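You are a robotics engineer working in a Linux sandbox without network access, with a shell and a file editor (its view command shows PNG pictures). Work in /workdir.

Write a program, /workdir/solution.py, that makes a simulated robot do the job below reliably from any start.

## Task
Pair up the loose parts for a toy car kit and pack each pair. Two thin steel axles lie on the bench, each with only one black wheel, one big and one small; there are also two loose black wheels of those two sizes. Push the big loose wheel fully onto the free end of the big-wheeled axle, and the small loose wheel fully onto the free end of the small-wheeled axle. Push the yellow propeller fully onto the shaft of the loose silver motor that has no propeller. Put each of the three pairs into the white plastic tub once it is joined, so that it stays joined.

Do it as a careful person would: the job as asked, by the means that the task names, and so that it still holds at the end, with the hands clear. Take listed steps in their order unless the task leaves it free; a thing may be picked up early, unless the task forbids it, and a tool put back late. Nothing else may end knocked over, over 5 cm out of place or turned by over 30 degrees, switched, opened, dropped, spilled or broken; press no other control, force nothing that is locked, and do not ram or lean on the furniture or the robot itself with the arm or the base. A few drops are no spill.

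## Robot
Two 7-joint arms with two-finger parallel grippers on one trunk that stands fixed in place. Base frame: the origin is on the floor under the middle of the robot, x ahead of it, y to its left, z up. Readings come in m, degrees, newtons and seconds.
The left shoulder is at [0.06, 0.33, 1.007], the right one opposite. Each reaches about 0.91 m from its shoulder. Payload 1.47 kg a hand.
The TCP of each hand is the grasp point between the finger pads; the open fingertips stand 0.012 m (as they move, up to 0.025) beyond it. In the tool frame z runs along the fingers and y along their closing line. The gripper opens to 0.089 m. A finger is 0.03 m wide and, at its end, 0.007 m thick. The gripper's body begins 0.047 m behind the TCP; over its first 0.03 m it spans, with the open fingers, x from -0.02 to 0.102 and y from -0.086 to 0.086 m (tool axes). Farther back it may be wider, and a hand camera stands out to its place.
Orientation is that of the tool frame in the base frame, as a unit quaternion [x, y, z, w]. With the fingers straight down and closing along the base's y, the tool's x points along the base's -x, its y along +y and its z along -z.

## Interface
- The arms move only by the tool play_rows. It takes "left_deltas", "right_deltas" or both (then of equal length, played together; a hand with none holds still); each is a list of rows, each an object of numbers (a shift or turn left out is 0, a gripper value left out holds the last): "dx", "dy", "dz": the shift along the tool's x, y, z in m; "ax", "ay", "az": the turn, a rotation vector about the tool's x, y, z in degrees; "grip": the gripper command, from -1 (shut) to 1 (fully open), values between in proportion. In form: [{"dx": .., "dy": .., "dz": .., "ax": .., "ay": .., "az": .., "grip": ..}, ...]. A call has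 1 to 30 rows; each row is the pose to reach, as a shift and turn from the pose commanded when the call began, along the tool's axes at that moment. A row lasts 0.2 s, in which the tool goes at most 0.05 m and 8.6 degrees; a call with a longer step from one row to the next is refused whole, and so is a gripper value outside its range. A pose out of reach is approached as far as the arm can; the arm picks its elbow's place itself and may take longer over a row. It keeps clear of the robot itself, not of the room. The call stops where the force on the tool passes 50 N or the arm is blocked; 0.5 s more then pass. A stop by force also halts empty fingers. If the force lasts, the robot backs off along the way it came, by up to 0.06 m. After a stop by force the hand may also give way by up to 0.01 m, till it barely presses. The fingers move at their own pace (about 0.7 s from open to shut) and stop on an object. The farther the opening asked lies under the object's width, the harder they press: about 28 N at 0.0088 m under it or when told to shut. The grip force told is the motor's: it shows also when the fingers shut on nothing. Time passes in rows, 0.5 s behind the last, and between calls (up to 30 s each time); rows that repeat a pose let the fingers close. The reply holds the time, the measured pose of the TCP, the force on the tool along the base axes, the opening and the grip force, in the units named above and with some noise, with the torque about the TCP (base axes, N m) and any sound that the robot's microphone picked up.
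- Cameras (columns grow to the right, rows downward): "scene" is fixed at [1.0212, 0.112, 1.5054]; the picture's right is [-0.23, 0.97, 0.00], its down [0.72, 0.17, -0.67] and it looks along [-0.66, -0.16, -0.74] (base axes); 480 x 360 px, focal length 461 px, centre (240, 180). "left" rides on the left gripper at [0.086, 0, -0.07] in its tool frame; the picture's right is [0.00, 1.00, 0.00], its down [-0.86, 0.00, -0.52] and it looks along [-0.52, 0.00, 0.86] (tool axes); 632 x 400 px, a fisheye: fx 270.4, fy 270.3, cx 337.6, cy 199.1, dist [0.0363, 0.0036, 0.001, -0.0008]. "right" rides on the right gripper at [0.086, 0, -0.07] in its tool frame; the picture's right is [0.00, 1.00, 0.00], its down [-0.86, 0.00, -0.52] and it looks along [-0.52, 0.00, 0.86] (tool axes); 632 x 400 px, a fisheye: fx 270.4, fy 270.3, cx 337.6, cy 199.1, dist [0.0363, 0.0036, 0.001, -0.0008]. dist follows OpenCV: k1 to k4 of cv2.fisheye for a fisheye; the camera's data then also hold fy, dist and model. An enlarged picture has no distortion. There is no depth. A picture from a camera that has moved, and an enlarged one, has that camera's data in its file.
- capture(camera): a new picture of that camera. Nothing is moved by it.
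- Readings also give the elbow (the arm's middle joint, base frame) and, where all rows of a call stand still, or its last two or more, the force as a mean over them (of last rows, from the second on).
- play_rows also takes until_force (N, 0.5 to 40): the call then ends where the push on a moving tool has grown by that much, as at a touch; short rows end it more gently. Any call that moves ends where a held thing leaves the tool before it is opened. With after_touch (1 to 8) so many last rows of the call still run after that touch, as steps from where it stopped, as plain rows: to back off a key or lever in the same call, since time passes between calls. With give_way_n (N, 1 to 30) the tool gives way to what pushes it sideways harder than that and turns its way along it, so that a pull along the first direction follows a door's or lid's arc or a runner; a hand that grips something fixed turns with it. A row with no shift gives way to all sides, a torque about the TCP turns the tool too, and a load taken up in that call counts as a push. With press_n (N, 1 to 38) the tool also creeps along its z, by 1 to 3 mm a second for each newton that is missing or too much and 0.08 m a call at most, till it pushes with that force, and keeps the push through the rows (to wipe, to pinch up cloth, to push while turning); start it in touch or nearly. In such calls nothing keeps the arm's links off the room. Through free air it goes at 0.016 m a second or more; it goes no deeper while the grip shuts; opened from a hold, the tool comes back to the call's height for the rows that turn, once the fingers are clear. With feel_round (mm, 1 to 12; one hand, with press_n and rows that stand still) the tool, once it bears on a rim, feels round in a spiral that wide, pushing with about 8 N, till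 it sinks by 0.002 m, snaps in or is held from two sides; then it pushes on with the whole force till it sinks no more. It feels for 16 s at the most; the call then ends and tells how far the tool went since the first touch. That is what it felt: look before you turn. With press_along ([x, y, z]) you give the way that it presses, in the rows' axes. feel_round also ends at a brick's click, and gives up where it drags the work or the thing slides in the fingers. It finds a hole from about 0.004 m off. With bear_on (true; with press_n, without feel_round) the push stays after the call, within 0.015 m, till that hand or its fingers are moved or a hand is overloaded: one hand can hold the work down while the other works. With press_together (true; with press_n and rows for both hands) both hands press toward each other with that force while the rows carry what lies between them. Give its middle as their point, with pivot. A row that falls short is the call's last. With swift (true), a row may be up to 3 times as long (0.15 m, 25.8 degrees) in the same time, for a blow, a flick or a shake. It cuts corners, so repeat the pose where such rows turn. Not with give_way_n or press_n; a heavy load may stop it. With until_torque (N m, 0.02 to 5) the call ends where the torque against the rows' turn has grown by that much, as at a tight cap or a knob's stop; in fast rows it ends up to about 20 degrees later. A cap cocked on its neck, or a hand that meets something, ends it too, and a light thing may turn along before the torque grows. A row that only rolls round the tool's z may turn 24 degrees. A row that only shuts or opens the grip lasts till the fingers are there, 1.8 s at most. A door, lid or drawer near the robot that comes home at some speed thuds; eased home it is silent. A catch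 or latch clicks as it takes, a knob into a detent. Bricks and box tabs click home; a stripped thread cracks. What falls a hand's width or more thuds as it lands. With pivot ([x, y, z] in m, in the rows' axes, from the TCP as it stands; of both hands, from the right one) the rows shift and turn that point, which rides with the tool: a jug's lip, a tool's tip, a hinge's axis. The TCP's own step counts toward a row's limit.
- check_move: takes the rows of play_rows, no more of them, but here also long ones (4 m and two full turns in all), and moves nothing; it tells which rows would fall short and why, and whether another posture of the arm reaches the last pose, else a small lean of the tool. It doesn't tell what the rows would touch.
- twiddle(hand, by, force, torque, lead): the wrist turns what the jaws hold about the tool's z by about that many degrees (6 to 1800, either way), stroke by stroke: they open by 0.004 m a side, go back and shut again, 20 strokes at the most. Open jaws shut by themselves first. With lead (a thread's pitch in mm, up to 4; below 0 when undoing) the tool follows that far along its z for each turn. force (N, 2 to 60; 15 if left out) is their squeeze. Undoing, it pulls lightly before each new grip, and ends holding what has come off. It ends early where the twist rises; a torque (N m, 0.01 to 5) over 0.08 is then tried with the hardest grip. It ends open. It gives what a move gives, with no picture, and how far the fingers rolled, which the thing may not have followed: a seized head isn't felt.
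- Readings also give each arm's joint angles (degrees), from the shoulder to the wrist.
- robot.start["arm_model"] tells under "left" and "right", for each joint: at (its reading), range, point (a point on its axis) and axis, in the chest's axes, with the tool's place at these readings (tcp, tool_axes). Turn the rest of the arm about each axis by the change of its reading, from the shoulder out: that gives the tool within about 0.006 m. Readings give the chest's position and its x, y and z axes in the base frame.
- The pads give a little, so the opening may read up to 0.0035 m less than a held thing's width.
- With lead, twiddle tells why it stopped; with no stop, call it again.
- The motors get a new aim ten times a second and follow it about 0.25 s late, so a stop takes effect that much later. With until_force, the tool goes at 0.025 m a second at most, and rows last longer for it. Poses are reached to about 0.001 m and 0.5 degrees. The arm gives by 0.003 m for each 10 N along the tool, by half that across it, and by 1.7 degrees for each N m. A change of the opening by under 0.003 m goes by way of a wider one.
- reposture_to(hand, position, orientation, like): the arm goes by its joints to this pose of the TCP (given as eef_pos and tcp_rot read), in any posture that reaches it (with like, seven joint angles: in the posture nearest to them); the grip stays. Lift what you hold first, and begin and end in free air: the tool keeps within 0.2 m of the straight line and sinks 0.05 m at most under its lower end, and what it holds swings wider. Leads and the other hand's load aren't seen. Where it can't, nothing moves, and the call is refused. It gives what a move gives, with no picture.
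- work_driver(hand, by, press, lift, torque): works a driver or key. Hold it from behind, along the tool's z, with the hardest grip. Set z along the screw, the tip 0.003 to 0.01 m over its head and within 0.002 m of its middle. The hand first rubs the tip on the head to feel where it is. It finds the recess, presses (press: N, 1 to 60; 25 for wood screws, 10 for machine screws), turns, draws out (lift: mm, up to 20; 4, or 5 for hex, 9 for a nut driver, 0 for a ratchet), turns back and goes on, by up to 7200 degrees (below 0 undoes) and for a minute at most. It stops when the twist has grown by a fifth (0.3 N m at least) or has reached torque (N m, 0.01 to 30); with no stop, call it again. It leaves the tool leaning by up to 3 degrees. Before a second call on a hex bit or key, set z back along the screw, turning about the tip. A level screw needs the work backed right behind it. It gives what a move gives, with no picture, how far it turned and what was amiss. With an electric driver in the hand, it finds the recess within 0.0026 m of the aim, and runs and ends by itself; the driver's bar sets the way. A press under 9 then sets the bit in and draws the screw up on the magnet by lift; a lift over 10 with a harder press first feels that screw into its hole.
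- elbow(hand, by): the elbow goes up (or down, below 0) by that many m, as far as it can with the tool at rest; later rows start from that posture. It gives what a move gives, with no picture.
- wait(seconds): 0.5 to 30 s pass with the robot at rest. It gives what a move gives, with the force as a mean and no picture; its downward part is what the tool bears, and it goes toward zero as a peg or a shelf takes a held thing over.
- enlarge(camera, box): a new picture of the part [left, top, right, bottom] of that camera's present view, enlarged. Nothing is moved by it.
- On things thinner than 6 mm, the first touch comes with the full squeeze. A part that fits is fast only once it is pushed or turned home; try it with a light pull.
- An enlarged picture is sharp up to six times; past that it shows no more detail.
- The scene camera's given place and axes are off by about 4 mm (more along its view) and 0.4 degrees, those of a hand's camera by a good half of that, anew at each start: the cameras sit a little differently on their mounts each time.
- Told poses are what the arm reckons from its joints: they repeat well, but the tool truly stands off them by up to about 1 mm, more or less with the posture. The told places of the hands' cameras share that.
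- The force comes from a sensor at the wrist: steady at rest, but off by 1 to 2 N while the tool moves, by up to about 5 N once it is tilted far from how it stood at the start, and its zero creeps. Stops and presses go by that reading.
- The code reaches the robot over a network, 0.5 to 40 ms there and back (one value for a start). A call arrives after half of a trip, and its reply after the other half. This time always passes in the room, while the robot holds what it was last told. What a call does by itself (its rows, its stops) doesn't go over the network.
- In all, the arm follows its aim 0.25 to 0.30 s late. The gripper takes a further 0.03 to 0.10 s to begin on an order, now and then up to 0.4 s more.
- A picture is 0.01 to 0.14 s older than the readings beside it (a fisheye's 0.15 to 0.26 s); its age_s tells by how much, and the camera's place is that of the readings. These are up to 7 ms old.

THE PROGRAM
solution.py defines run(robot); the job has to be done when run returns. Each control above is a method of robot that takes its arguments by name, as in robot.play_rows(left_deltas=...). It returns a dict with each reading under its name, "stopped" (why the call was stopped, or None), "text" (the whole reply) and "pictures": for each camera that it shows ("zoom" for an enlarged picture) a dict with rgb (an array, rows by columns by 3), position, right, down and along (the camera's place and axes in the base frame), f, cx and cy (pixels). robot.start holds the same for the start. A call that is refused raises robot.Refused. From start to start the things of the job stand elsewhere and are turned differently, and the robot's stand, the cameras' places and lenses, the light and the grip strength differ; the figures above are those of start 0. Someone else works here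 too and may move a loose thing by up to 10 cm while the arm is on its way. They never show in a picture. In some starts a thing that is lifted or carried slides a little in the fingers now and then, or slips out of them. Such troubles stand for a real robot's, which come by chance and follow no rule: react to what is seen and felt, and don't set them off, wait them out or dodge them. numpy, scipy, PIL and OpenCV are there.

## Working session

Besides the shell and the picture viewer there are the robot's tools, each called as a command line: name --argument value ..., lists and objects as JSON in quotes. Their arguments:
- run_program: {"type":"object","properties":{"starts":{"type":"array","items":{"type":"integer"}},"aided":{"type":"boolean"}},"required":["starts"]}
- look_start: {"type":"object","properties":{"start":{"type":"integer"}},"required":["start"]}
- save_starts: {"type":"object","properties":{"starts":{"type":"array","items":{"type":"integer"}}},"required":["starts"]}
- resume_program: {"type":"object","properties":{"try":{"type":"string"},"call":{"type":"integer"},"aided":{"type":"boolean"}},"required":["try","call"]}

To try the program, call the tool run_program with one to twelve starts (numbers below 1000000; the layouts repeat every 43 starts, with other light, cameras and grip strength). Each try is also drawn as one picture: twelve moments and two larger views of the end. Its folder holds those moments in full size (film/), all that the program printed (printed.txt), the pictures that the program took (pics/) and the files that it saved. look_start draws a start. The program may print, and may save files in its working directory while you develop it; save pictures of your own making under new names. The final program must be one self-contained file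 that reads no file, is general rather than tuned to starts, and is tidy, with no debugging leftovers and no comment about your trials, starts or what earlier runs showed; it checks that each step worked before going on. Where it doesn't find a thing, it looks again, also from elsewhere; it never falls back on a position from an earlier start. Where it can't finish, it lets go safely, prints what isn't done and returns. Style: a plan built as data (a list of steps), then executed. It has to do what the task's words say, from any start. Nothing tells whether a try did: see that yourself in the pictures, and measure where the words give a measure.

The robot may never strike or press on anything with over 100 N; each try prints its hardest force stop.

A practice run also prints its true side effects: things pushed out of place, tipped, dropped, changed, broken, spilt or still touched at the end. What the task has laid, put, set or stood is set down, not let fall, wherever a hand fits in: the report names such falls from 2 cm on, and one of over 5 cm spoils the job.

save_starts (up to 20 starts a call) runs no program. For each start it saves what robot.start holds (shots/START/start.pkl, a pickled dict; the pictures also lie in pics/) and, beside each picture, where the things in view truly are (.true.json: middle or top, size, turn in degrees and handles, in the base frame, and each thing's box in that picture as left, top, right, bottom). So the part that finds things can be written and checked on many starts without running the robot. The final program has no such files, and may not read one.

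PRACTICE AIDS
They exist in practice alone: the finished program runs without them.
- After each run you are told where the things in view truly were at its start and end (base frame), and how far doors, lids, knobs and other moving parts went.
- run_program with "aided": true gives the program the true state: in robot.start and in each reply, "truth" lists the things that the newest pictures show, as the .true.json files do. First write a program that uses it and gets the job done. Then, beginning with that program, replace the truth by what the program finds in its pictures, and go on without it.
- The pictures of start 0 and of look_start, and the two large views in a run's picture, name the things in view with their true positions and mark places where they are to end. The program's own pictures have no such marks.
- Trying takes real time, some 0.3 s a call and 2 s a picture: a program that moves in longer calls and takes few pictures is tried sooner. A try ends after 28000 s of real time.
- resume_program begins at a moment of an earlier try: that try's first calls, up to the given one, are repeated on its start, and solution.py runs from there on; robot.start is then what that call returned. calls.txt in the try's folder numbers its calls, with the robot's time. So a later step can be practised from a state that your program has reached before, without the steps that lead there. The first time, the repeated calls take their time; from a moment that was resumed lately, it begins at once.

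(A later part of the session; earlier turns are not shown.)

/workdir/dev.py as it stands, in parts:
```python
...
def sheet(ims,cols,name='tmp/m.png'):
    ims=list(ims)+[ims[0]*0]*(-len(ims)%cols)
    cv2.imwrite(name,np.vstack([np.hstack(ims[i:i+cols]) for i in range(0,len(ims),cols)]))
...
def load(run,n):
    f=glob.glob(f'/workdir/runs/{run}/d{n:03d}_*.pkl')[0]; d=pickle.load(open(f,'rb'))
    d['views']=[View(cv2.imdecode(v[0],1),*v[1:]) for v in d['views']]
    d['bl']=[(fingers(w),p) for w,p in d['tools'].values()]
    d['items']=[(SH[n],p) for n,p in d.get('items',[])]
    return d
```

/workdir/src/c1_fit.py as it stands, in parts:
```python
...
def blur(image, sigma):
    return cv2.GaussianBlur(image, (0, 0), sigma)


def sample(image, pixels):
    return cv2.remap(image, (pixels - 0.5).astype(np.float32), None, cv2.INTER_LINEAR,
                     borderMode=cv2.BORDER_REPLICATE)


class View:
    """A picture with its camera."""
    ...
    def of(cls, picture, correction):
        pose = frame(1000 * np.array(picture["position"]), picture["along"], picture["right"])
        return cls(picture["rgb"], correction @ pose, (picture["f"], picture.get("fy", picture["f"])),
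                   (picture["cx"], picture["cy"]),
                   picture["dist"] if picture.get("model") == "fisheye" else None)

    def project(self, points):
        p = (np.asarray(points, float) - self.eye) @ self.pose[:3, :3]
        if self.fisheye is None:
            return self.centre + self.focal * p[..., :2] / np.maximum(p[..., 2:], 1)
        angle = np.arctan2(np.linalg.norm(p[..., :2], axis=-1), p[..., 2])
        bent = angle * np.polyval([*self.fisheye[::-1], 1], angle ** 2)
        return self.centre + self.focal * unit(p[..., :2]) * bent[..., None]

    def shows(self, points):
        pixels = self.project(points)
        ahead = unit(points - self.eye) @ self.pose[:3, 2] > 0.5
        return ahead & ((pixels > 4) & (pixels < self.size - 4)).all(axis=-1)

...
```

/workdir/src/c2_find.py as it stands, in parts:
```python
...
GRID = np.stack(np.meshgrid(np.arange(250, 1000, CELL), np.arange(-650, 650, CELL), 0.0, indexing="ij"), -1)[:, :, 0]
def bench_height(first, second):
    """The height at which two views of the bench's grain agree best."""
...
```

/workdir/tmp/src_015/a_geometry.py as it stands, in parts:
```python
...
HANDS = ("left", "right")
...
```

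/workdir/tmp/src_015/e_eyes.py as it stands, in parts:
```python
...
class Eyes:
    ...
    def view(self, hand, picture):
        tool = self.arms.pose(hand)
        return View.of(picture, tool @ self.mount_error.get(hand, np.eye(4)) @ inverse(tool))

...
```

```bash
cd /workdir && cat src/g_hands.py src/h_join.py
```

```text
# ---------------------------------------------- taking, carrying, setting down

OPEN = 89.0
HOVER = 125.0                # of the fingertips over the bench, for a look and for a swing


@dataclass
class Grasp:
    tool: np.ndarray
    width: float
    opening: float    # on the way down
    flat: bool        # the fingertips have to go right down to the bench
    pitch: float
    for_joining: bool


@dataclass
class Load:
    shape: Shape
    pose: np.ndarray  # in the tool's frame
    grasp: Grasp


def grasps(hand, shape, pose, floor):
    """All ways to take a part that lies so.

    An axle is taken by the faces of its wheel, which keeps the hand slim enough for the tub.
    """
    flat = abs(pose[2, 2]) > 0.8
    by_faces = shape.kind in ("axle", "wheels") and not flat
    width, depth, down = 2 * shape.radius, 5.0 if flat else 11.0, -Z
    if shape.kind == "propeller":
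        width = 61.0   # over the tips of two blades
        blades = [pose @ turn(120 * k * Z) @ turn(180 * X) for k in range(3)]
        holds = [(apply(blade, (5, 9, 0)), blade[:3, :3] @ level(68)) for blade in blades]
    elif flat:
        holds = [(pose[:3, 3], level(yaw)) for yaw in range(0, 360, 15)]
    elif by_faces:
        width, depth, down = TYRE_WIDTH, -3.0, pose[2, 2] * pose[:3, 2] - Z
        wheels = [np.zeros(3)] + [2 * shape.middle] * (shape.kind == "wheels")
        holds = [(apply(pose, centre), SIDE[hand] * np.cross(Z, pose[:3, 2])) for centre in wheels]
    else:
        holds = [(pose[:3, 3], -pose[:3, 2])]
    opening = min(max(width + 16, 26), 70)
    for (point, ahead), sense, pitch in itertools.product(holds, (1, -1), (0, 6, -6, 12, -12, 20, -20, 30, -30)):
        toward_low_corner = -np.clip(pitch, -8, 8) if flat else 0
        tool = (frame(point, down, sense * ahead) @ turn(pitch * Y)
                @ shift((-toward_low_corner, 0, depth - finger_reach(width))))
        tips = apply(tool, [(x, 0, finger_reach(width)) for x in (-11, 11)])[:, 2].min()
        rise = floor - tips if flat else max(floor + 2 - tips, 0)
        for_joining = sense > 0 and (by_faces or abs(pitch) <= 12)
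        yield Grasp(shift(rise * Z) @ tool, width, opening, flat, abs(pitch), for_joining)


class Hands:
    """Moves that mind what stands on the bench and what the fingers hold."""

    def __init__(self, arms, eyes, bench):
        self.arms, self.eyes, self.bench = arms, eyes, bench
        self.loads = {}

    def held(self, hand):
        """The shape in that hand and its pose."""
        return self.loads[hand].shape, self.arms.pose(hand) @ self.loads[hand].pose

    def bulk(self, hand):
        """Points on the hand and its load, in the tool's frame."""
        load = self.loads[hand]
        return np.vstack([hand_points(round(load.grasp.width)), apply(load.pose, load.shape.points)])

    def check_hold(self, hand):
        load = self.loads[hand]
        if abs(self.arms.opening(hand) - load.grasp.width) > min(3.5, load.grasp.width / 2):
            raise Trouble(f"the {load.shape.name} is not held properly")

    def rise(self, hand):
        """Draw an empty hand back and up to where it may swing."""
        tool = self.arms.pose(hand)
        missing = self.bench.height + HOVER - apply(tool, hand_points(round(self.arms.opening(hand))))[:, 2].min()
        if missing > 15:
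            back = self.drawn_in(hand, tool @ shift(-min(missing, 75) * Z))
            self.arms.glide(hand, back, pace=15)
            self.arms.glide(hand, self.drawn_in(hand, at_height(back, tool[2, 3] + missing)))

    def drawn_in(self, hand, tool):
        """The pose as much nearer to the shoulder as it has to be; the arm reaches less far when raised."""
        inward = unit((self.arms.kinematics[hand].points[1] - tool[:3, 3]) * (X + Y))
        poses = (shift(length * inward) @ tool for length in range(0, 150, 10))
        return next((pose for pose in poses if self.arms.reaches(hand, pose)), tool)

    def go_empty(self, hand, goal, opening=OPEN):
        if not near(self.arms.pose(hand), goal, 10, 5):
            self.rise(hand)
            self.arms.swing(hand, goal)
        self.arms.grip(hand, opening)

    def park(self, hand):
        self.go_empty(hand, frame((400, SIDE[hand] * 380, self.bench.height + 220), -Z, -SIDE[hand] * Y))

    def carry(self, hand, goal):
        """Take the load to the goal, no higher than the things on the way ask for."""
        start, relief, bulk = self.arms.pose(hand), self.bench.relief(12), self.bulk(hand)
        way = [start, *self.arms.path(hand, goal, 20, far=True)]
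        cruise = 14 + max(lift_needed(relief, apply(at_height(pose, 0), bulk)) for pose in way)
        if cruise > start[2, 3] + 3:
            self.arms.glide(hand, at_height(start, cruise), pace=15)
        self.arms.follow(hand, self.arms.path(hand, at_height(goal, max(cruise, goal[2, 3])), 25, far=True))
        self.arms.glide(hand, goal, pace=15, rest=1)
        self.check_hold(hand)

    def grasp_chooser(self, shape):
        """A function that picks a hand's best grasp of the shape at a pose, or None."""
        tight, roomy = self.bench.relief(2, 30, shape), self.bench.relief(12, 72, shape)

        def cost(grasp):
            points = apply(grasp.tool, hand_points(round(grasp.opening)))
            return (4 * grasp.pitch + angle_between(grasp.tool[:3, 0], X) / 10
                    + 30 * (lift_needed(roomy, points) > 3) + 300 * (lift_needed(tight, points) > 3))

        def choose(hand, pose, for_joining, dearest=np.inf):
            ways = [g for g in grasps(hand, shape, pose, self.bench.height) if g.for_joining or not for_joining]
            return next((g for g in sorted(ways, key=cost)
                         if cost(g) < dearest and self.arms.reaches(hand, g.tool, shift(80 * Z) @ g.tool)), None)
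        return choose

    def hover(self, hand, grasp):
        return self.drawn_in(hand, grasp.tool @ shift(HOVER / grasp.tool[2, 2] * Z))

    def take(self, hand, shape, for_joining):
        """Look at the part from above and from close by, grip it and lift it a little."""
        arms, bench = self.arms, self.bench

        def plan(pose):
            grasp = self.grasp_chooser(shape)(hand, pose, for_joining)
            if grasp is None:
                raise Trouble(f"the {hand} hand cannot get at the {shape.name}")
            return grasp

        grasp = plan(bench.places[shape])
        self.go_empty(hand, self.hover(hand, grasp))
        pose = bench.confirm(hand, shape)
        grasp = plan(pose)
        if not near(arms.pose(hand), self.hover(hand, grasp), 40, 10):
            self.go_empty(hand, self.hover(hand, grasp))
        over = apply(pose, shape.points)[:, 2].max() - bench.height + 8
        arms.glide(hand, shift(max(over, 80) * Z) @ grasp.tool, opening=grasp.opening)
        arms.glide(hand, shift(over * Z) @ grasp.tool, pace=15, rest=1)

        view = self.eyes.close(hand, apply(pose, shape.middle), 100)
        seen, support = fit(shape, pose, [view], pose, np.eye(4), (2, 2, 0.5, 1, 1, 2), self.eyes.blockers())
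        self.debug = view, seen, support
        if support[0] < 0.45:
            raise Trouble(f"the {shape.name} is no longer where it was")
        tool = shift((seen[:3, 3] - pose[:3, 3]) * (X + Y)) @ grasp.tool
        self.descend(hand, tool, grasp)

        in_hand = inverse(arms.pose(hand)) @ shape.set_on(seen, bench.height)
        in_hand[1, 3] = (inverse(tool) @ seen)[1, 3]
        arms.grip(hand, max(grasp.width - 3, 0))
        arms.grip(hand, 0)
        self.loads[hand] = Load(shape, in_hand, grasp)
        del bench.places[shape]
        self.check_hold(hand)
        arms.glide(hand, shift(20 * Z) @ tool, pace=8)
        self.check_hold(hand)

    def descend(self, hand, tool, grasp):
        """Lower the open fingers round a part. For a flat one they feel for the bench, which tells its height."""
        if self.arms.glide(hand, shift(8 * grasp.flat * Z) @ tool, pace=3, touch=4):
            raise Trouble("the fingers met something on the way down")
        if grasp.flat:
            if not self.arms.glide(hand, shift(-25 * Z) @ tool, pace=1, touch=3):
                raise Trouble("the fingertips did not meet the bench")
            reach = finger_reach(self.arms.opening(hand))
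            self.bench.height = apply(self.arms.pose(hand), [(-11, 0, reach), (11, 0, reach)])[:, 2].min()

    def lower_and_release(self, hand, tool, spare):
        """Go down to the tool's pose and on till the load rests, then open by `spare`."""
        self.check_hold(hand)
        if not self.arms.glide(hand, shift(-25 * Z) @ tool, pace=1.2, touch=3.5):
            raise Trouble("the load came to rest on nothing")
        return self.release(hand, spare)

    def release(self, hand, spare):
        self.arms.grip(hand, self.arms.opening(hand) + spare)
        return self.loads.pop(hand)

    def set_down(self, hand, point, suits=lambda pose: True):
        """Lay the load on a free spot near the point, as it lay before but for its yaw."""
        load, relief = self.loads[hand], self.bench.relief(10)
        for spot, yaw in itertools.product(self.bench.free_spots(point)[:60], (0, 60, -60, 120, -120, 180)):
            tool = turn(yaw * Z) @ load.grasp.tool
            tool = shift((spot - apply(tool @ load.pose, load.shape.middle)) * (X + Y)) @ tool
            tool = shift((self.bench.height - apply(tool, self.bulk(hand))[:, 2].min()) * Z) @ tool
            if (lift_needed(relief, apply(tool, self.bulk(hand))) < 1
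                    and self.arms.reaches(hand, tool, shift(90 * Z) @ tool) and suits(tool @ load.pose)):
                self.carry(hand, shift(12 * Z) @ tool)
                self.lower_and_release(hand, tool, 12)
                self.bench.places[load.shape] = tool @ load.pose
                return
        raise Trouble(f"there is no free spot for the {load.shape.name}")


# ------------------------------------------------------------------- joining

LOOK_GAP = 26.0   # from the shaft's tip to the hole, at which both cameras see both parts
SLANT = 35.0      # of the shaft over the level
PLAY = (4, 2, 5, 1, 6, 1)   # how far a part may be off in the fingers, along and about the tool's axes
ROUNDS, PROBES = 5, 4   # looks, and pushes after each look
RUB = 2.6         # half a stroke of the hand while the hole is felt for; the arms give, so the part moves less


class Joiner:
    """Pushes the part in one hand onto the shaft in the other."""

    def __init__(self, hands, pair, holder):
        self.hands, self.arms, self.eyes = hands, hands.arms, hands.eyes
        self.pair, self.holder, self.pusher = pair, holder, OTHER[holder]
        self.camera_side = X   # where the pusher's camera stands from the shaft

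    def aimed(self, hand, mouth, direction, tool_axis, toward):
        """The tool's pose that puts its load's mouth there, facing that way, with a tool axis rolled `toward`."""
        load = self.hands.loads[hand]
        own = frame(apply(load.pose, load.shape.mouth * Z), load.pose[:3, 2], tool_axis)
        return frame(mouth, direction, toward) @ inverse(own)

    def tip(self):
        """A frame at the shaft's tip, z along the shaft."""
        shape, pose = self.hands.held(self.holder)
        return frame(apply(pose, shape.mouth * Z), pose[:3, 2], X)

    def hole(self):
        """Where the hole's entrance is, in the tip's frame."""
        shape, pose = self.hands.held(self.pusher)
        return apply(inverse(self.tip()) @ pose, shape.mouth * Z)

    def facing(self, offset):
        """The pusher's pose with the hole at that offset from the tip."""
        tip = self.tip()
        return self.aimed(self.pusher, apply(tip, offset), -tip[:3, 2], X, self.camera_side)

    def meet(self, point):
        """Bring the parts face to face, low over the bench near the point."""
        axis = apply(turn(SIDE[self.pusher] * SLANT * X), SIDE[self.pusher] * Y)
        tools = {self.holder: self.aimed(self.holder, np.zeros(3), axis, Z, -Z)}
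        across = unit(np.cross(apply(tools[self.holder], self.eyes.lens[self.holder].eye), axis))
        self.camera_side = np.sign(across[0]) * across + 0.5 * X
        tools[self.pusher] = self.aimed(self.pusher, np.zeros(3), -axis, X, self.camera_side)
        bulk = np.vstack([apply(tool, self.hands.bulk(hand)) for hand, tool in tools.items()])
        relief = self.hands.bench.relief(25)
        spots = [point * (X + Y) + (x, y, 0) for x in range(-100, 101, 25) for y in range(-50, 151, 25)]
        spots = [spot + (lift_needed(relief, bulk + spot) + 22) * Z for spot in spots]
        for spot in sorted(spots, key=lambda s: s[2] + np.linalg.norm((s - point)[:2]) / 6):
            if all(self.arms.reaches(hand, shift(spot + along * axis) @ tool)
                   for hand, tool in tools.items() for along in (-20, 70)):
                self.hands.carry(self.holder, shift(spot) @ tools[self.holder])
                self.hands.carry(self.pusher, self.facing(70 * Z))
                return
        raise Trouble("there is no place where both hands can meet")

    def measure(self):
        """Find both parts' poses in the fingers, where they may have slid and turned.

        Each camera is trusted only across the plane through itself and the shaft. Its own
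        error is then the same for both parts and drops out of their offset.
        """
        tip = self.tip()
        views = [self.eyes.close(hand, apply(tip, 4 * Z), 92) for hand in (self.holder, self.pusher)]
        rays = unit([view.eye - tip[:3, 3] for view in views])
        across = unit(np.cross(rays, tip[:3, 2]))
        slack = [np.eye(3) - 0.99 * np.outer(a, a) + 2 * np.outer(ray, ray) for a, ray in zip(across, rays)]
        self.debug = [views]
        for hand in (self.pusher, self.holder):
            self.hands.check_hold(hand)
            tool, (shape, expected) = self.arms.pose(hand), self.hands.held(hand)
            blockers = [*self.eyes.blockers(), self.hands.held(OTHER[hand])]
            fits = []
            for pivot, lead in itertools.product((0, 8, -8, 18, -18), (None, *views)):
                guess = turned(expected, pivot * tool[:3, 1])
                if lead:
                    guess = shift(best_shift(shape, guess, lead, 14, blockers)) @ guess
                    guess, _ = fit(shape, guess, [lead], expected, tool, PLAY, blockers)
                starts = [best_shift(shape, guess, view, 4 if lead else 8, blockers) for view in views]
                fits.append(fit(shape, guess, views, expected, tool, PLAY, blockers, slack, starts))
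                if min(fits[-1][1]) > 0.67:
                    break
            pose, support = max(fits, key=lambda result: np.prod(result[1]))
            self.debug.append((hand, shape, pose, support, len(fits), inverse(tool) @ expected, inverse(tool) @ pose))
            if min(support) < 0.45:
                raise Trouble(f"the {shape.name} cannot be made out in the fingers")
            self.hands.loads[hand].pose = inverse(tool) @ pose

    def line_up(self):
        for _ in range(5):
            self.arms.glide(self.pusher, self.facing(LOOK_GAP * Z), pace=12, rest=4)
            self.measure()
            if near(self.arms.pose(self.pusher), self.facing(LOOK_GAP * Z), 2.5, 2.5):
                return

    def nudge(self, step, **how):
        """Move the pusher by a step given in the tip's frame."""
        goal = shift(self.tip()[:3, :3] @ step) @ self.arms.pose(self.pusher)
        return self.arms.glide(self.pusher, goal, **how)

    def rub(self):
        """Stroke the part lightly to and fro over the shaft's tip, in a star, so that the tip drops into the hole."""
        centre = -self.hole() * (X + Y)
        corners = [np.zeros(3), *(centre + RUB * level(k * 1080 / 7) - 0.2 * k * Z for k in range(7))]
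        steps = [a + (b - a) * t / 3 for a, b in itertools.pairwise(corners) for t in (1, 2, 3)] + [centre - 1.4 * Z]
        axes, start = self.tip()[:3, :3], self.arms.pose(self.pusher)
        self.arms.follow(self.pusher, [shift(axes @ step) @ start for step in steps])

    def probe(self):
        """Push lightly, feeling for the hole after each miss; returns whether the part is on."""
        self.arms.glide(self.pusher, self.facing(7 * Z), pace=6, rest=3)
        slack_reading = self.tension()
        self.arms.sounds.clear()
        for misses in range(PROBES):
            if misses:
                self.rub()
            if not self.nudge(-24 * Z, pace=1.1, touch=3.5):
                return False
            if "snap" in str(self.arms.sounds) or self.hole()[2] < 2 - HOLE_DEPTH:
                return self.press_home(slack_reading)
        return False

    def tension(self):
        """The pull between the hands along the shaft, as the wrists read it."""
        return (self.arms.force(self.holder) - self.arms.force(self.pusher)) @ self.tip()[:3, 2] / 2

    def press_home(self, slack_reading):
        """Press firmly, then pull lightly; returns whether the part holds."""
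        self.nudge(-14 * Z, pace=1, touch=5)
        seated = self.hole()[2]
        self.debug = [(self.tension() - slack_reading, self.hole(), list(self.arms.sounds))]
        for _ in range(8):
            self.nudge(np.clip(2 + slack_reading - self.tension(), 1.2, 4) * Z, pace=1, rest=3)
            self.debug.append((self.tension() - slack_reading, self.hole(), list(self.arms.sounds)))
            if self.hole()[2] > seated + 3:
                return False
            if self.tension() - slack_reading > 1.6:
                self.nudge(-2.5 * Z, pace=2)
                return True
        return False

    def hand_over(self):
        """Leave the pair to the holder."""
        hand, whole = self.holder, self.pair.whole
        tool, shaft, hub = self.arms.pose(hand), self.hands.held(hand)[1], self.hands.held(self.pusher)[1]
        pose, grasp = frame(shaft[:3, 3], shaft[:3, 2], hub[:3, 0]), self.hands.loads[hand].grasp
        self.hands.loads[hand] = Load(whole, inverse(tool) @ pose, grasp)
        self.hands.check_hold(hand)
        self.hands.release(self.pusher, 16)

    def join(self):
        try:
            for _ in range(ROUNDS):
                self.line_up()
                if self.probe():
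                    self.hand_over()
                    return
            raise Trouble(f"the {self.pair.hub.name} does not go on")
        finally:
            self.arms.glide(self.pusher, shift(45 * self.tip()[:3, 2]) @ self.arms.pose(self.pusher), pace=10)
```

```bash
cd /workdir && cat src/h2_pack.py src/i_job.py src/z_debug.py; cat dev.py mk.sh lg.sh show.py ed.py; ls runs | tail -20
```

```text
# ------------------------------------------------------------------- packing

BERTHS = (18, -20, 0)   # wished-for places across the tub; the motor lies over the two axles
LET_GO = 4.0            # how far the fingers open in the tub; much wider, they would wedge between two wheels


class Packer:
    """Lays the joined pairs into the tub."""

    def __init__(self, hands):
        self.hands, self.arms, self.eyes, self.bench = hands, hands.arms, hands.eyes, hands.bench
        self.contents = {}   # poses in the tub's frame

    def relief(self):
        tub = self.bench.places[TUB]
        relief = np.full(GRID.shape[:2], self.bench.height + TUB_HEIGHT, np.float32)
        relief[footprint(apply(tub, TUB_RIM[1]))] = self.bench.height + TUB_HEIGHT / 2
        relief[footprint(apply(tub, TUB_FLOOR))] = self.bench.height + TUB_FLOOR[0, 2]
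        relief = cv2.dilate(relief, disc(6))
        for shape, pose in self.contents.items():
            stamp(relief, shape, tub @ pose)
        return relief

    def berth(self, hand):
        """The tool's pose that brings the load deepest into the tub, and how much deeper the hand could go."""
        load, relief = self.hands.loads[hand], self.relief()
        widened = cv2.dilate(relief, disc(6))
        middle, bulk = apply(load.pose, load.shape.middle), self.hands.bulk(hand)
        open_hand = hand_points(round(load.grasp.width + LET_GO))
        along = [apply(pose, shape.middle)[0] for shape, pose in self.contents.items()]
        wish = np.array([np.mean(along or 0), BERTHS[len(along)]])
        options = []
        for sense, lean in itertools.product((1, -1), (0, 5, -5, 10, -10)):
            centred = frame(np.zeros(3), -Z, sense * Y) @ turn(lean * X) @ shift(-middle)
            for spot in itertools.product(range(-16, 17, 2), range(-22, 23, 2)):
                tool = self.bench.places[TUB] @ shift((*spot, 0)) @ centred
                lowest = lift_needed(widened, apply(tool, open_hand))
                lift = max(lowest, lift_needed(relief, apply(tool, bulk)))
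                cost = lift + 0.2 * np.abs(spot - wish).sum() + 0.2 * abs(lean) - tool[0, 0]
                options.append((cost, shift(lift * Z) @ tool, lift - lowest))
        barred = []
        for _, tool, spare in sorted(options, key=lambda option: option[0]):
            if not any(near(tool, other, 25, 3) for other in barred):
                if self.arms.reaches(hand, tool, self.above(tool)):
                    return tool, spare
                barred.append(tool)
        raise Trouble("the tub is out of reach")

    def above(self, tool):
        return at_height(tool, self.bench.height + TUB_HEIGHT + 68)

    def survey(self, hand):
        """Look into the tub; returns the pairs that show there in one piece."""
        bench, found = self.bench, []
        held = [self.hands.held(hand)] if hand in self.hands.loads else []
        if not (bench.examine_tub(hand, bench.places.pop(TUB), held)
                or bench.seek_tub(hand, bench.flatten(self.eyes.wide(hand)), held)):
            raise Trouble("the tub is no longer where it was")
        tub, blockers = bench.places[TUB], self.eyes.blockers() + held
        view = self.eyes.close(hand, apply(tub, 20 * Z), 140) if self.contents else None
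        self.debug = [view]
        for shape, laid in self.contents.items():
            guess = shift(best_shift(shape, tub @ laid, view, 18, blockers)) @ tub @ laid
            pose, support = fit(shape, guess, [view], tub @ laid, np.eye(4), (10, 10, 3, 10, 10, 10), blockers)
            self.debug.append((shape, pose, support, tub @ laid))
            if support[0] > 0.5:
                self.contents[shape] = inverse(tub) @ pose
                found.append(shape)
        return found

    def pack(self, hand):
        for _ in range(3):
            self.hands.carry(hand, self.above(self.berth(hand)[0]))
            self.survey(hand)
            tool, spare = self.berth(hand)
            self.hands.carry(hand, self.above(tool))
            if not self.arms.glide(hand, shift(16 * Z) @ tool, pace=4, touch=3):
                break
        else:
            raise Trouble("the hand met something on the way into the tub")
        self.hands.check_hold(hand)
        self.arms.glide(hand, shift(-min(spare, 8) * Z) @ tool, pace=1.2, touch=2.5)
        load = self.hands.release(hand, LET_GO)
        self.contents[load.shape] = inverse(self.bench.places[TUB]) @ self.arms.pose(hand) @ load.pose
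        self.debug = tool, self.arms.pose(hand), self.contents[load.shape], spare
        self.arms.glide(hand, self.above(tool), pace=8)

    def check(self, hand, shape):
        over = frame(apply(self.bench.places[TUB], 165 * Z) - 60 * X, -Z, X)
        self.hands.go_empty(hand, self.hands.drawn_in(hand, over))
        return shape in self.survey(hand)


# ------------------------------------------------------------------- the job

# Where a hand looks from: ahead, out to its own side, and the camera's bearing from the fingers.
LOOKOUTS = ((540, 170, 195), (540, 200, 0), (620, 100, 195), (560, 380, 195), (430, 120, 300))
ATTEMPTS = 12


class Job:
    """The steps of the plan. The holder has the shaft and packs; the other hand pushes."""

    def __init__(self, robot):
        self.arms = Arms(robot)
        self.eyes = Eyes(self.arms)
        self.bench = Bench(self.eyes)
        self.hands = Hands(self.arms, self.eyes, self.bench)
        self.packer = Packer(self.hands)
        self.holder = "right"
        self.middle = 580 * X    # of the work, between the arms

    def shares(self, pair):
        """What each hand has to take, in order."""
        if pair.whole in self.bench.places:
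            return [(self.holder, pair.whole)]
        return [(OTHER[self.holder], pair.hub), (self.holder, pair.shaft)]

    def missing(self, pair):
        return [s.name for s in (TUB, *dict(self.shares(pair)).values()) if s not in self.bench.places]

    def find(self, pair):
        for (ahead, out, bearing), hand in itertools.product(LOOKOUTS, HANDS):
            if not self.missing(pair) and len(self.eyes.mount_error) == 2 and hand == HANDS[0]:
                break
            lookout = frame((ahead, SIDE[hand] * out, self.bench.height + 260), -Z, level(SIDE[hand] * bearing))
            if hand not in self.eyes.mount_error:
                self.hands.go_empty(hand, lookout, 52)
                self.eyes.calibrate(hand)
            self.hands.go_empty(hand, lookout)
            self.bench.scan(hand)
            self.hands.park(hand)
        if self.missing(pair):
            raise Trouble("not found: " + ", ".join(self.missing(pair)))
        self.holder = "left" if self.bench.places[TUB][1, 3] > 0 else "right"

    def bring_near(self, pair):
        """Lay anew whatever the hand that needs it cannot take as it lies."""
        for taker, shape in self.shares(pair):
            choose, pose = self.hands.grasp_chooser(shape), self.bench.places[shape]
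            if choose(taker, pose, True, dearest=300):
                continue
            giver = next((hand for dearest in (24, 60, 300, np.inf) for hand in (taker, OTHER[taker])
                          if choose(hand, pose, False, dearest)), None)
            if giver is None:
                raise Trouble(f"the {shape.name} is out of reach")
            self.hands.take(giver, shape, for_joining=False)
            self.hands.set_down(giver, self.middle, lambda new: choose(taker, new, True, dearest=16))
            self.hands.park(giver)

    def pick_up(self, pair):
        for hand, shape in self.shares(pair):
            self.hands.take(hand, shape, for_joining=True)
            if hand != self.holder:
                aside = self.middle + (-40, SIDE[hand] * 390, self.bench.height + 70)
                self.hands.carry(hand, frame(aside, -Z, X))

    def join(self, pair):
        holder, load = self.holder, self.hands.loads[self.holder]
        if load.shape is pair.whole:
            return
        joiner = Joiner(self.hands, pair, holder)
        joiner.meet(self.middle)
        joiner.join()
        self.hands.park(OTHER[holder])

    def pack(self, pair):
        self.packer.pack(self.holder)
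        self.packer.check(self.holder, pair.whole)
        self.hands.park(self.holder)

    def start_over(self):
        """Put down what is still held, clear the hands away and forget where things lay."""
        for hand in (OTHER[self.holder], self.holder):
            if hand in self.hands.loads and self.arms.opening(hand) > 1:
                self.hands.loads[hand].grasp.width = self.arms.opening(hand)
                self.hands.set_down(hand, self.middle + (hand != self.holder) * SIDE[hand] * 330 * Y)
            if hand in self.hands.loads:
                self.hands.release(hand, 12)
            self.hands.park(hand)
        self.bench.places.clear()


@dataclass
class Step:
    action: object
    pair: Pair


PLAN = [Step(action, pair) for pair in PAIRS
        for action in (Job.find, Job.bring_near, Job.pick_up, Job.join, Job.pack)]


def carry_out(job, steps):
    """Do one pair's steps, from the first again after a trouble; returns the last trouble, or None."""
    trouble = None
    for _ in range(ATTEMPTS):
        try:
            if trouble:
                job.start_over()
            for step in steps:
                step.action(job, step.pair)
            return None
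        except Trouble as error:
            trouble = error
            print(f"{steps[0].pair.whole.name}: {trouble}")
    return trouble


def run(robot):
    job = Job(robot)
    for pair, steps in itertools.groupby(PLAN, key=lambda step: step.pair):
        trouble = carry_out(job, list(steps))
        print(f"NOT DONE: the {pair.whole.name} ({trouble})" if trouble else f"packed the {pair.whole.name}")


# ---- development harness
import pickle, time as _time, traceback
np.set_printoptions(precision=2, suppress=True, linewidth=200)
_log = open('log.txt', 'w'); _S = {'n': 0}
def _t(): return _S['arms'].state['time'] if 'arms' in _S else 0
def L(*a): print(f'[{_t():.0f}]', *a, file=_log, flush=True)
def _slim(v): return (cv2.imencode('.png', v.rgb)[1], v.pose, v.focal, v.centre, v.fisheye)
def _save(tag, views, **k):
    _S['n'] += 1; a = _S['arms']
    pickle.dump(dict(views=[_slim(v) for v in views], tools={h: (a.opening(h), a.pose(h)) for h in HANDS}, **k), open(f"d{_S['n']:03d}_{tag}.pkl", 'wb'))
    return f"d{_S['n']:03d}"
def _wrap(cls, name, after):
    f = getattr(cls, name)
    def g(self, *a, **k):
        self.debug = None; r = 'RAISED'
        try:
            r = f(self, *a, **k); return r
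        finally:
            try: after(self, r, *a, **k)
            except Exception: L('harness', traceback.format_exc())
    setattr(cls, name, g)
def _truth(name):
    key = {'big loose wheel': 'big pull-off wheel', 'small loose wheel': 'small pull-off wheel', 'big-wheeled axle': 'big wheel set', 'small-wheeled axle': 'small wheel set', 'motor': 'can motor', 'propeller': 'yellow propeller', 'tub': 'tub for flat batteries'}.get(name)
    return _S.get('truth', {}).get(key)
def _note(reply):
    if 'truth' in reply: _S['truth'] = {t['name']: t for t in reply['truth']}
def _init(self, r, robot): _S['arms'] = self
_wrap(Arms, '__init__', _init)
def _call(self, r, control, **k):
    _note(self.state)
    if r and 'as was asked' not in r or self.state.get('heard'): L('   call', control, r, self.state.get('heard'))
_wrap(Arms, 'call', _call)
_wrap(Eyes, 'calibrate', lambda s, r, h: L('cal', h, s.mount_error.get(h, np.eye(4))[:3, 3], s.debug[3]))
def _rec(s, r, point, shapes):
    m = sorted(s.debug[0], key=lambda m: -m[0])[:2] if s.debug else []
    L(' see', _save('see', [s.view], point=point, height=s.height), point[:2].round(), [(k.name, p[:3, 3].round(1), p[:3, 2]) for k, p in r.items()], s.debug and s.debug[2], [(x[3].name[:9], int(x[0]), round(float(x[1]), 2)) for x in m])
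_wrap(TopView, 'recognise', _rec)
_wrap(Bench, 'examine_tub', lambda s, r, h, g, b=(): L(' tub', _save('tub', [s.debug[0]], items=[('tub', s.debug[1])]), r, s.debug[1][:3, 3], round(roll_of(s.debug[1]), 1), s.debug[2]))
def _take(s, r, hand, shape, for_joining):
    d = s.debug; l = s.loads.get(hand)
    L('take', hand, shape.name, r or '', d and (_save('take', [d[0]], items=[(shape.name, d[1])]), d[1][:3, 3], d[2]), 'w', round(s.arms.opening(hand), 1), 'bench', round(s.bench.height, 1), l and (l.grasp.pitch, l.grasp.tool[:2, 0], l.pose[:3, 3]))
_wrap(Hands, 'take', _take)
_wrap(Hands, 'set_down', lambda s, r, hand, *a: L('set down', hand, r or '', s.arms.pose(hand)[:3, 3]))
_wrap(Joiner, 'meet', lambda s, r, p: L('meet', r or '', s.tip()[:3, 3]))
def _meas(s, r):
    d = s.debug
    L(' measure', _save('meas', d[0], items=[(x[1].name, x[2]) for x in d[1:]], before={x[0]: (x[1].name, x[5]) for x in d[1:]}), 'hole', s.hole(), *[f'| {x[3]} n{x[4]} {x[6][:3,3]} {x[6][:3,2]}' for x in d[1:]])
_wrap(Joiner, 'measure', _meas)
_nudge = Joiner.nudge
def _n(self, step, **how):
    r = _nudge(self, step, **how)
    if how.get('touch') == 3.5: L(' probe', r, self.hole(), self.arms.sounds)
    return r
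Joiner.nudge = _n
_wrap(Joiner, 'press_home', lambda s, r, z: L(' press', r, [(round(float(f), 1), round(float(h[2]), 1)) for f, h, _ in s.debug or []], s.arms.sounds))
_wrap(Packer, 'pack', lambda s, r, h: L('pack', r or '', isinstance(s.debug, tuple) and ('plan z', round(s.debug[0][2, 3], 1), 'stop z', round(s.debug[1][2, 3], 1), 'spare', round(s.debug[3], 1), 'lean', round(angle_between(s.debug[0][:3, 2], -Z)), 'in tub', apply(s.debug[2], list(s.contents)[-1].middle))))
def _survey(s, r, h):
    d = s.debug
    if d and d[0]: L(' survey', _save('survey', [d[0]], items=[(x[0].name, x[1]) for x in d[1:]], laid=[x[3] for x in d[1:]], tub=s.bench.places[TUB], held=[(s.hands.held(h)[0].name, s.hands.held(h)[1])] if h in s.hands.loads else []), *[f'| {x[2]} {apply(inverse(s.bench.places[TUB]) @ x[1], x[0].middle)}' for x in d[1:]])
_wrap(Packer, 'survey', _survey)
_T0 = Trouble.__init__
def _tr(self, m): _T0(self, m); L('TROUBLE', m, [f.name for f in traceback.extract_stack()[-12:-1] if f.name != 'g'][-5:])
Trouble.__init__ = _tr
ATTEMPTS = 8
import glob,pickle,time,sys
for f in sorted(glob.glob('/workdir/src/[a-y]*.py')): exec(compile(open(f).read(),f,'exec'))
np.set_printoptions(precision=2,suppress=True,linewidth=170)
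def draw(view,items,blockers=(),crop=None,size=None,gamma=0.7):
    im=((view.rgb[...,::-1]/255.)**gamma*255).astype('u1').copy(); allp=[]
    for shape,pose in items:
        allp.append(view.project(outline(shape,pose,view,blockers)[0]))
    p=np.vstack(allp+[np.zeros((0,2))])
    if crop and len(p):
        c=(p.min(0)+p.max(0))/2; h=(p.max(0)-p.min(0)).max()/2*crop; lo=c-h; s=size/(2*h)
    else: lo=np.zeros(2); s=(size or im.shape[1])/im.shape[1]
    size=size or im.shape[1]
    im=cv2.warpAffine(im,np.array([[s,0,(.5-lo[0])*s-.5],[0,s,(.5-lo[1])*s-.5]]),(size,size),flags=cv2.INTER_CUBIC)
    for q in p: cv2.circle(im,tuple((((q-lo)*s-.5)*16).astype(int).tolist()),8,(0,255,0),-1,cv2.LINE_AA,4)
    return im
def sheet(ims,cols,name='tmp/m.png'):
    ims=list(ims)+[ims[0]*0]*(-len(ims)%cols)
    cv2.imwrite(name,np.vstack([np.hstack(ims[i:i+cols]) for i in range(0,len(ims),cols)]))
def toolpose(r,h):
    p=shift(1000*np.array(r[h+'_eef_pos'])); p[:3,:3]=Rotation.from_quat(r[h+'_tcp_rot']).as_matrix(); return p
SH={s.name:s for s in PARTS+(TUB,)}
def load(run,n):
    f=glob.glob(f'/workdir/runs/{run}/d{n:03d}_*.pkl')[0]; d=pickle.load(open(f,'rb'))
    d['views']=[View(cv2.imdecode(v[0],1),*v[1:]) for v in d['views']]
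    d['bl']=[(fingers(w),p) for w,p in d['tools'].values()]
    d['items']=[(SH[n],p) for n,p in d.get('items',[])]
    return d
cat /workdir/src/[a-z]*.py > /workdir/solution.py; cd /workdir; python -m pyflakes solution.py 2>/dev/null | grep -v "_time"; python -c "import ast;ast.parse(open('solution.py').read())"
# lg.sh run [grep pattern]
sed -e 's/array//g; s/; the commanded pose[^[]*got//; s/the force on the tool changed by as much as was asked/touch/; s/  */ /g; s/\[ /[/g; s/np.float64//g' runs/$1/log.txt | grep -E "${2:-.}" | cut -c1-${3:-200}
from dev import *
# show.py cols size run:n ...
ims=[]
for a in sys.argv[3:]:
    run,ns=a.split(':')
    for n in ns.split(','):
        d=load(run,int(n))
        for v in d['views']: ims.append(draw(v,d['items'],d['bl'],size=int(sys.argv[2]),gamma=.6))
sheet(ims,int(sys.argv[1]))
import glob
def sub(a,b):
    hits=[f for f in glob.glob('/workdir/src/*.py') if a in open(f).read()]
    assert len(hits)==1 and open(hits[0]).read().count(a)==1,(a,hits)
    s=open(hits[0]).read(); open(hits[0],'w').write(s.replace(a,b))
016_start4
016_start6
016_start7
017_start7
018_start7
019_start11
019_start12
019_start13
019_start14
019_start15
019_start3
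019_start5
019_start7
020_start3
021_start15
021_start16
021_start17
021_start18
021_start19
021_start3
```

```bash
cd /workdir && sh lg.sh 021_start18 . 200 | head -30; ls runs/021_start18 | head; ls runs/021_start18/pics | head -12; cat > tb.py <<'E'
from dev import *
for s in range(43):
    r=pickle.load(open(f'shots/{s}/start.pkl','rb'))
    v=[View.of(r['pictures'][h],np.eye(4)) for h in HANDS]
    print(s,bench_height(*v),v[0].eye,v[1].eye)
E
python tb.py
```

```text
[5] cal left [2.25 0.42 -1.81] [0.76]
[6] tub d001 False [569.32 253.37 616.71] 90.2 [0.28]
[6] see d002 [543. -66.] [] None []
[6] see d003 [734. 255.] [] None [('big-wheel', 1067, 0.34), ('big loose', 930, 0.31)]
[14] cal right [-1.78 1.33 -2.67] [0.81]
[24] see d004 [549. 198.] [] None [('big loose', 785, 0.31), ('big-wheel', 659, 0.02)]
[24] see d005 [533. 16.] [] None [('big wheel', 193, 0.14), ('small whe', 173, 0.13)]
[34] tub d006 False [385.71 -111.65 615.88] 179.9 [0.15]
[34] see d007 [535. -355.] [] None [('small loo', 31, 0.49), ('small-whe', 0, 0.4)]
[43] see d008 [651. -124.] [] None [('motor wit', 1795, 0.54), ('motor', 1126, 0.24)]
[43] see d009 [626. 139.] [] None [('big wheel', 192, 0.32), ('small whe', 127, 0.17)]
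[43] see d010 [650. 330.] [] None [('motor wit', 1416, 0.65), ('motor', 1182, 0.48)]
[43] see d011 [727. 129.] [] None [('big-wheel', 885, 0.22), ('big loose', 840, 0.3)]
[52] see d012 [643. 39.] [] None [('motor wit', 1555, 0.49), ('motor', 1023, 0.25)]
[52] see d013 [823. -127.] [] None [('motor wit', 1612, 0.68), ('motor', 1186, 0.39)]
[61] tub d014 False [544.65 134.48 616.29] 96.5 [0.3]
[68] tub d015 False [697.78 -452.46 616.42] 90.2 [0.28]
[68] see d016 [678. -205.] [] None [('motor', 0, 0.0), ('motor wit', 0, 0.0)]
[75] tub d017 False [282.83 14.41 615.95] 168.4 [0.09]
[75] see d018 [684. 173.] [] None [('motor', 0, 0.0), ('motor wit', 0, 0.0)]
[83] tub d019 False [284.86 -18.81 616.18] 7.4 [0.12]
[87] TROUBLE not found: tub, big loose wheel, big-wheeled axle ['_run_code', '<module>', 'run', 'carry_out', 'find']
[92] tub d020 False [569.28 254. 616.93] 90.1 [0.28]
[92] see d021 [543. -65.] [] None [('motor wit', 381, 0.14), ('motor', 0, 0.0)]
[92] see d022 [734. 255.] [] None [('motor wit', 1511, 0.68), ('motor', 1223, 0.54)]
[107] see d023 [549. 198.] [] None [('big loose', 784, 0.32), ('big-wheel', 665, 0.02)]
[116] tub d024 False [386.52 -114.3 615.93] 179.9 [0.17]
[116] see d025 [536. -356.] [] None [('motor', 0, 0.0), ('motor wit', 0, 0.0)]
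[124] see d026 [650. -124.] [] None [('motor wit', 1791, 0.53), ('motor', 1122, 0.25)]
[124] see d027 [626. 138.] [] None [('big wheel', 154, 0.33), ('small whe', 103, 0.22)]
calls.txt
d001_tub.pkl
d002_see.pkl
d003_see.pkl
d004_see.pkl
d005_see.pkl
d006_tub.pkl
d007_see.pkl
d008_see.pkl
d009_see.pkl
000_left.json
000_left.png
000_right.json
000_right.png
000_scene.json
000_scene.png
001_left.json
001_left.png
002_right.json
002_right.png
003_left.json
003_left.png
0 778.0 [ 271.3  161.  1205.9] [ 281.4 -136.  1152.9]
1 785.0 [ 279.6  140.6 1234.2] [ 284.1 -130.  1205.6]
2 782.0 [ 262.1  181.6 1220.1] [ 296.1  -83.6 1213. ]
3 782.0 [ 270.7  162.9 1238.7] [ 283.1 -132.2 1201.2]
4 781.0 [ 273.8  153.1 1175.8] [ 271.3 -160.6 1169.3]
5 790.0 [ 254.4  193.  1184.9] [ 282.1 -134.1 1226.2]
6 786.0 [ 261.4  181.7 1191. ] [ 288.5 -118.  1205.7]
7 780.0 [ 335.7  189.5 1151.5] [ 281.5 -134.9 1208.8]
8 779.0 [ 331.2  200.1 1159.6] [ 256.7 -190.5 1194.3]
9 776.0 [ 285.4  127.5 1170.9] [ 316.1 -230.5 1149.9]
10 781.0 [ 277.8  148.3 1236.4] [ 277.8 -145.5 1230.6]
11 786.0 [ 339.4  180.  1136. ] [ 277.5 -147.5 1216.4]
12 787.0 [ 279.8  140.7 1181.2] [ 283.  -129.3 1172.3]
13 784.0 [ 262.7  178.  1188.3] [ 335.4 -190.4 1138.2]
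14 773.0 [ 330.4  203.7 1192.9] [ 287.5 -118.8 1214.6]
15 784.0 [ 335.   261.9 1156.3] [ 295.2  -89.2 1175.3]
16 778.0 [ 318.8  223.7 1134. ] [ 281.  -135.5 1205.5]
17 774.0 [ 262.   181.8 1170.8] [ 339.2 -184.2 1143. ]
18 617.0 [ 313.1  233.2 1152.1] [ 265.9 -171.5 1196. ]
19 784.0 [ 360.   206.1 1149.6] [ 328.8 -205.8 1139.3]
20 781.0 [ 273.   158.5 1171.5] [ 354.7 -144.1 1136.1]
21 784.0 [ 276.3  147.9 1222.4] [ 290.6 -107.8 1169.7]
22 777.0 [ 316.4  227.1 1140.1] [ 281.9 -133.6 1215.5]
23 778.0 [ 266.1  173.3 1239.3] [ 264.1 -177.5 1230.7]
24 781.0 [ 278.5  147.4 1220.5] [ 274.9 -153.6 1222.6]
25 780.0 [ 317.4  225.7 1159.8] [ 287.7 -116.9 1218.8]
26 775.0 [ 277.5  144.5 1221.9] [ 336.8 -189.1 1151.9]
27 791.0 [ 255.7  193.7 1237.1] [ 287.8 -119.  1214. ]
28 772.0 [ 332.4  196.9 1176.8] [ 348.  -160.3 1131.2]
29 778.0 [ 283.1  130.7 1169.5] [ 273.  -158.1 1201. ]
30 782.0 [ 284.2  131.9 1225.7] [ 292.8 -102.  1146.3]
31 782.0 [ 276.   149.7 1174.1] [ 281.7 -137.2 1166.2]
32 781.0 [ 285.5  125.3 1152.6] [ 281.5 -135.5 1148. ]
33 785.0 [ 292.   100.7 1228.5] [ 278.9 -142.  1156.3]
34 777.0 [ 266.1  172.9 1221.6] [ 293.7  -97.7 1159.7]
35 780.0 [ 284.1  129.5 1209.7] [ 279.5 -141.4 1181.8]
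36 784.0 [ 324.7  214.7 1153.7] [ 274.7 -153.3 1172.2]
37 784.0 [ 306.9  245.9 1144.2] [ 294.3  -96.9 1240.1]
38 784.0 [ 281.2  135.1 1157.9] [ 272.8 -157.1 1177.9]
39 778.0 [ 276.8  149.  1179.2] [ 288.1 -117.8 1153.6]
40 782.0 [ 316.8  228.4 1212.1] [ 289.  -113.2 1170.5]
41 781.0 [ 290.8  268.7 1151.7] [ 298.   -75.9 1205.3]
42 785.0 [ 266.5  171.7 1228.2] [ 289.3 -112.9 1175.7]
```

```bash
cd /workdir && cat > tb2.py <<'E'
from dev import *
r=pickle.load(open(f'shots/18/start.pkl','rb'))
ims=[cv2.resize(r['pictures'][h]['rgb'][...,::-1],(632,400)) for h in ('left','right','scene')]
first,second=[View.of(r['pictures'][h],np.eye(4)) for h in HANDS]
ground = GRID[::3, ::3]
def agreement(height):
    seen = first.shows(ground + height * Z) & second.shows(ground + height * Z)
    a, b = (sample(view.tones[..., 1], view.project(ground + height * Z)) for view in (first, second))
    a, b = (np.tanh(20 * (tone - blur(tone, 3)))[seen] for tone in (a, b))
    return a @ b / np.sqrt((a @ a) * (b @ b) + 1e4)
hs=np.arange(600,950,2); ag=np.array([agreement(h) for h in hs])
p=np.full((400,632,3),255,'u1')
cv2.polylines(p,[np.c_[(hs-600)*1.8,300-ag*1000].astype(np.int32)],False,(0,0,0))
cv2.line(p,(324,0),(324,400),(0,0,255)); cv2.line(p,(0,300),(632,300),(0,0,255))
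sheet(ims+[p],2); print(ag.max())
E
python tb2.py
```

```text
0.17108417
```

View /workdir/tmp/m.png

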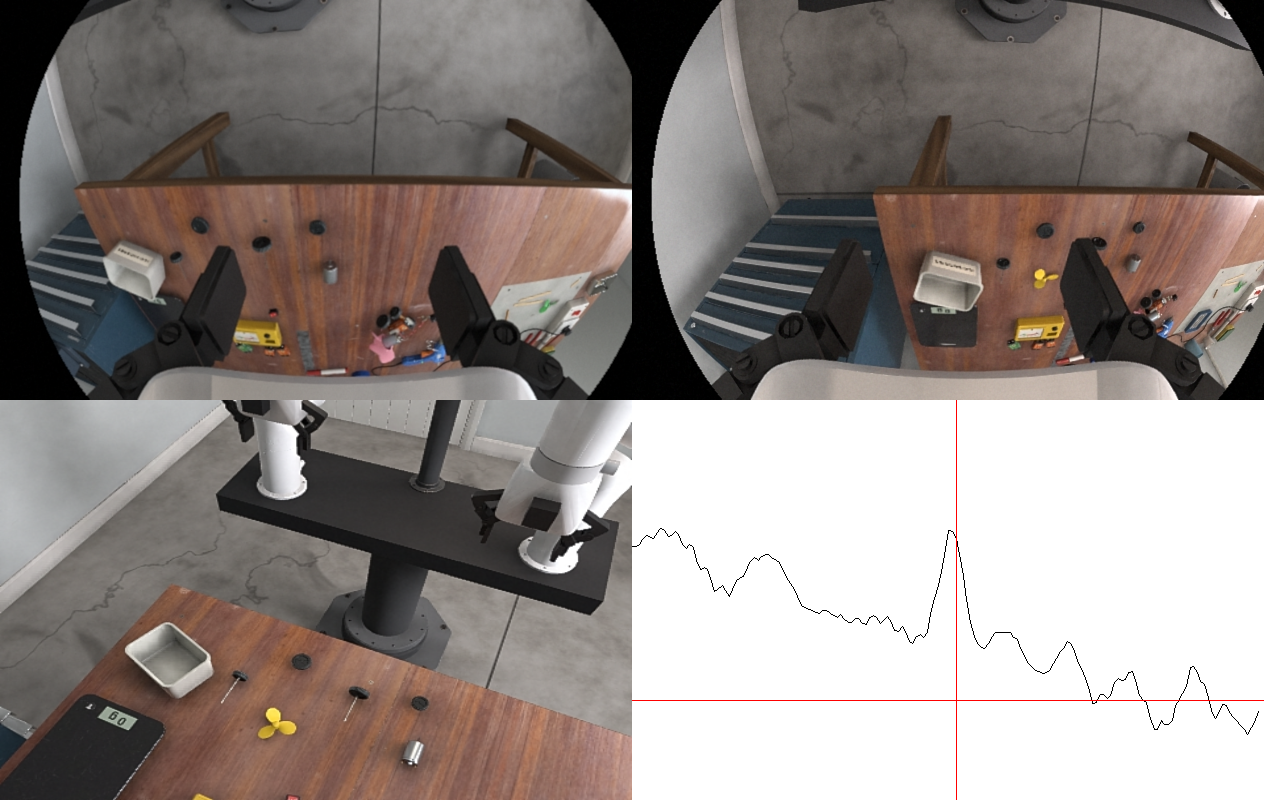

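```bash
cd /workdir && cat > tb3.py <<'E'
from dev import *
ground = GRID[::3, ::3]
def curves(s):
    r=pickle.load(open(f'shots/{s}/start.pkl','rb'))
    views=[View.of(r['pictures'][h],np.eye(4)) for h in HANDS]
    def agreement(height):
        points = ground + height * Z
        seen = views[0].shows(points) & views[1].shows(points)
        a, b = (sample(view.tones[..., 1], view.project(points)) for view in views)
        a, b = (np.tanh(20 * (tone - cv2.blur(tone, (7, 1))))[seen] for tone in (a, b))
        return a @ b / np.sqrt((a @ a) * (b @ b) + 1e4)
    hs=np.arange(600,min(v.eye[2] for v in views)-200,3); ag=np.array([agreement(h) for h in hs])
    k=ag.argmax(); return hs[k], ag[k], ag[abs(hs-hs[k])>25].max()
res=[(s,*curves(s)) for s in range(43)]
for x in res: print(x[0],x[1],round(float(x[2]),2),round(float(x[3]),2),end=' | ')
E
python tb3.py
```

```text
0 777.0 0.07 0.06 | 1 783.0 0.21 0.05 | 2 786.0 0.2 0.04 | 3 777.0 0.18 0.05 | 4 783.0 0.16 0.05 | 5 789.0 0.17 0.05 | 6 786.0 0.22 0.05 | 7 780.0 0.17 0.04 | 8 780.0 0.18 0.05 | 9 777.0 0.17 0.05 | 10 780.0 0.21 0.05 | 11 786.0 0.17 0.05 | 12 786.0 0.15 0.04 | 13 783.0 0.21 0.06 | 14 774.0 0.16 0.06 | 15 783.0 0.21 0.04 | 16 777.0 0.12 0.07 | 17 774.0 0.15 0.04 | 18 777.0 0.16 0.04 | 19 783.0 0.17 0.05 | 20 780.0 0.17 0.05 | 21 783.0 0.21 0.04 | 22 777.0 0.17 0.06 | 23 777.0 0.16 0.04 | 24 777.0 0.14 0.08 | 25 777.0 0.2 0.05 | 26 777.0 0.12 0.05 | 27 789.0 0.22 0.06 | 28 774.0 0.16 0.05 | 29 777.0 0.17 0.06 | 30 783.0 0.21 0.03 | 31 783.0 0.21 0.04 | 32 783.0 0.09 0.03 | 33 786.0 0.19 0.05 | 34 777.0 0.21 0.06 | 35 780.0 0.16 0.06 | 36 783.0 0.17 0.04 | 37 783.0 0.18 0.08 | 38 783.0 0.15 0.04 | 39 780.0 0.13 0.04 | 40 780.0 0.17 0.07 | 41 780.0 0.17 0.04 | 42 786.0 0.16 0.04 | 
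```

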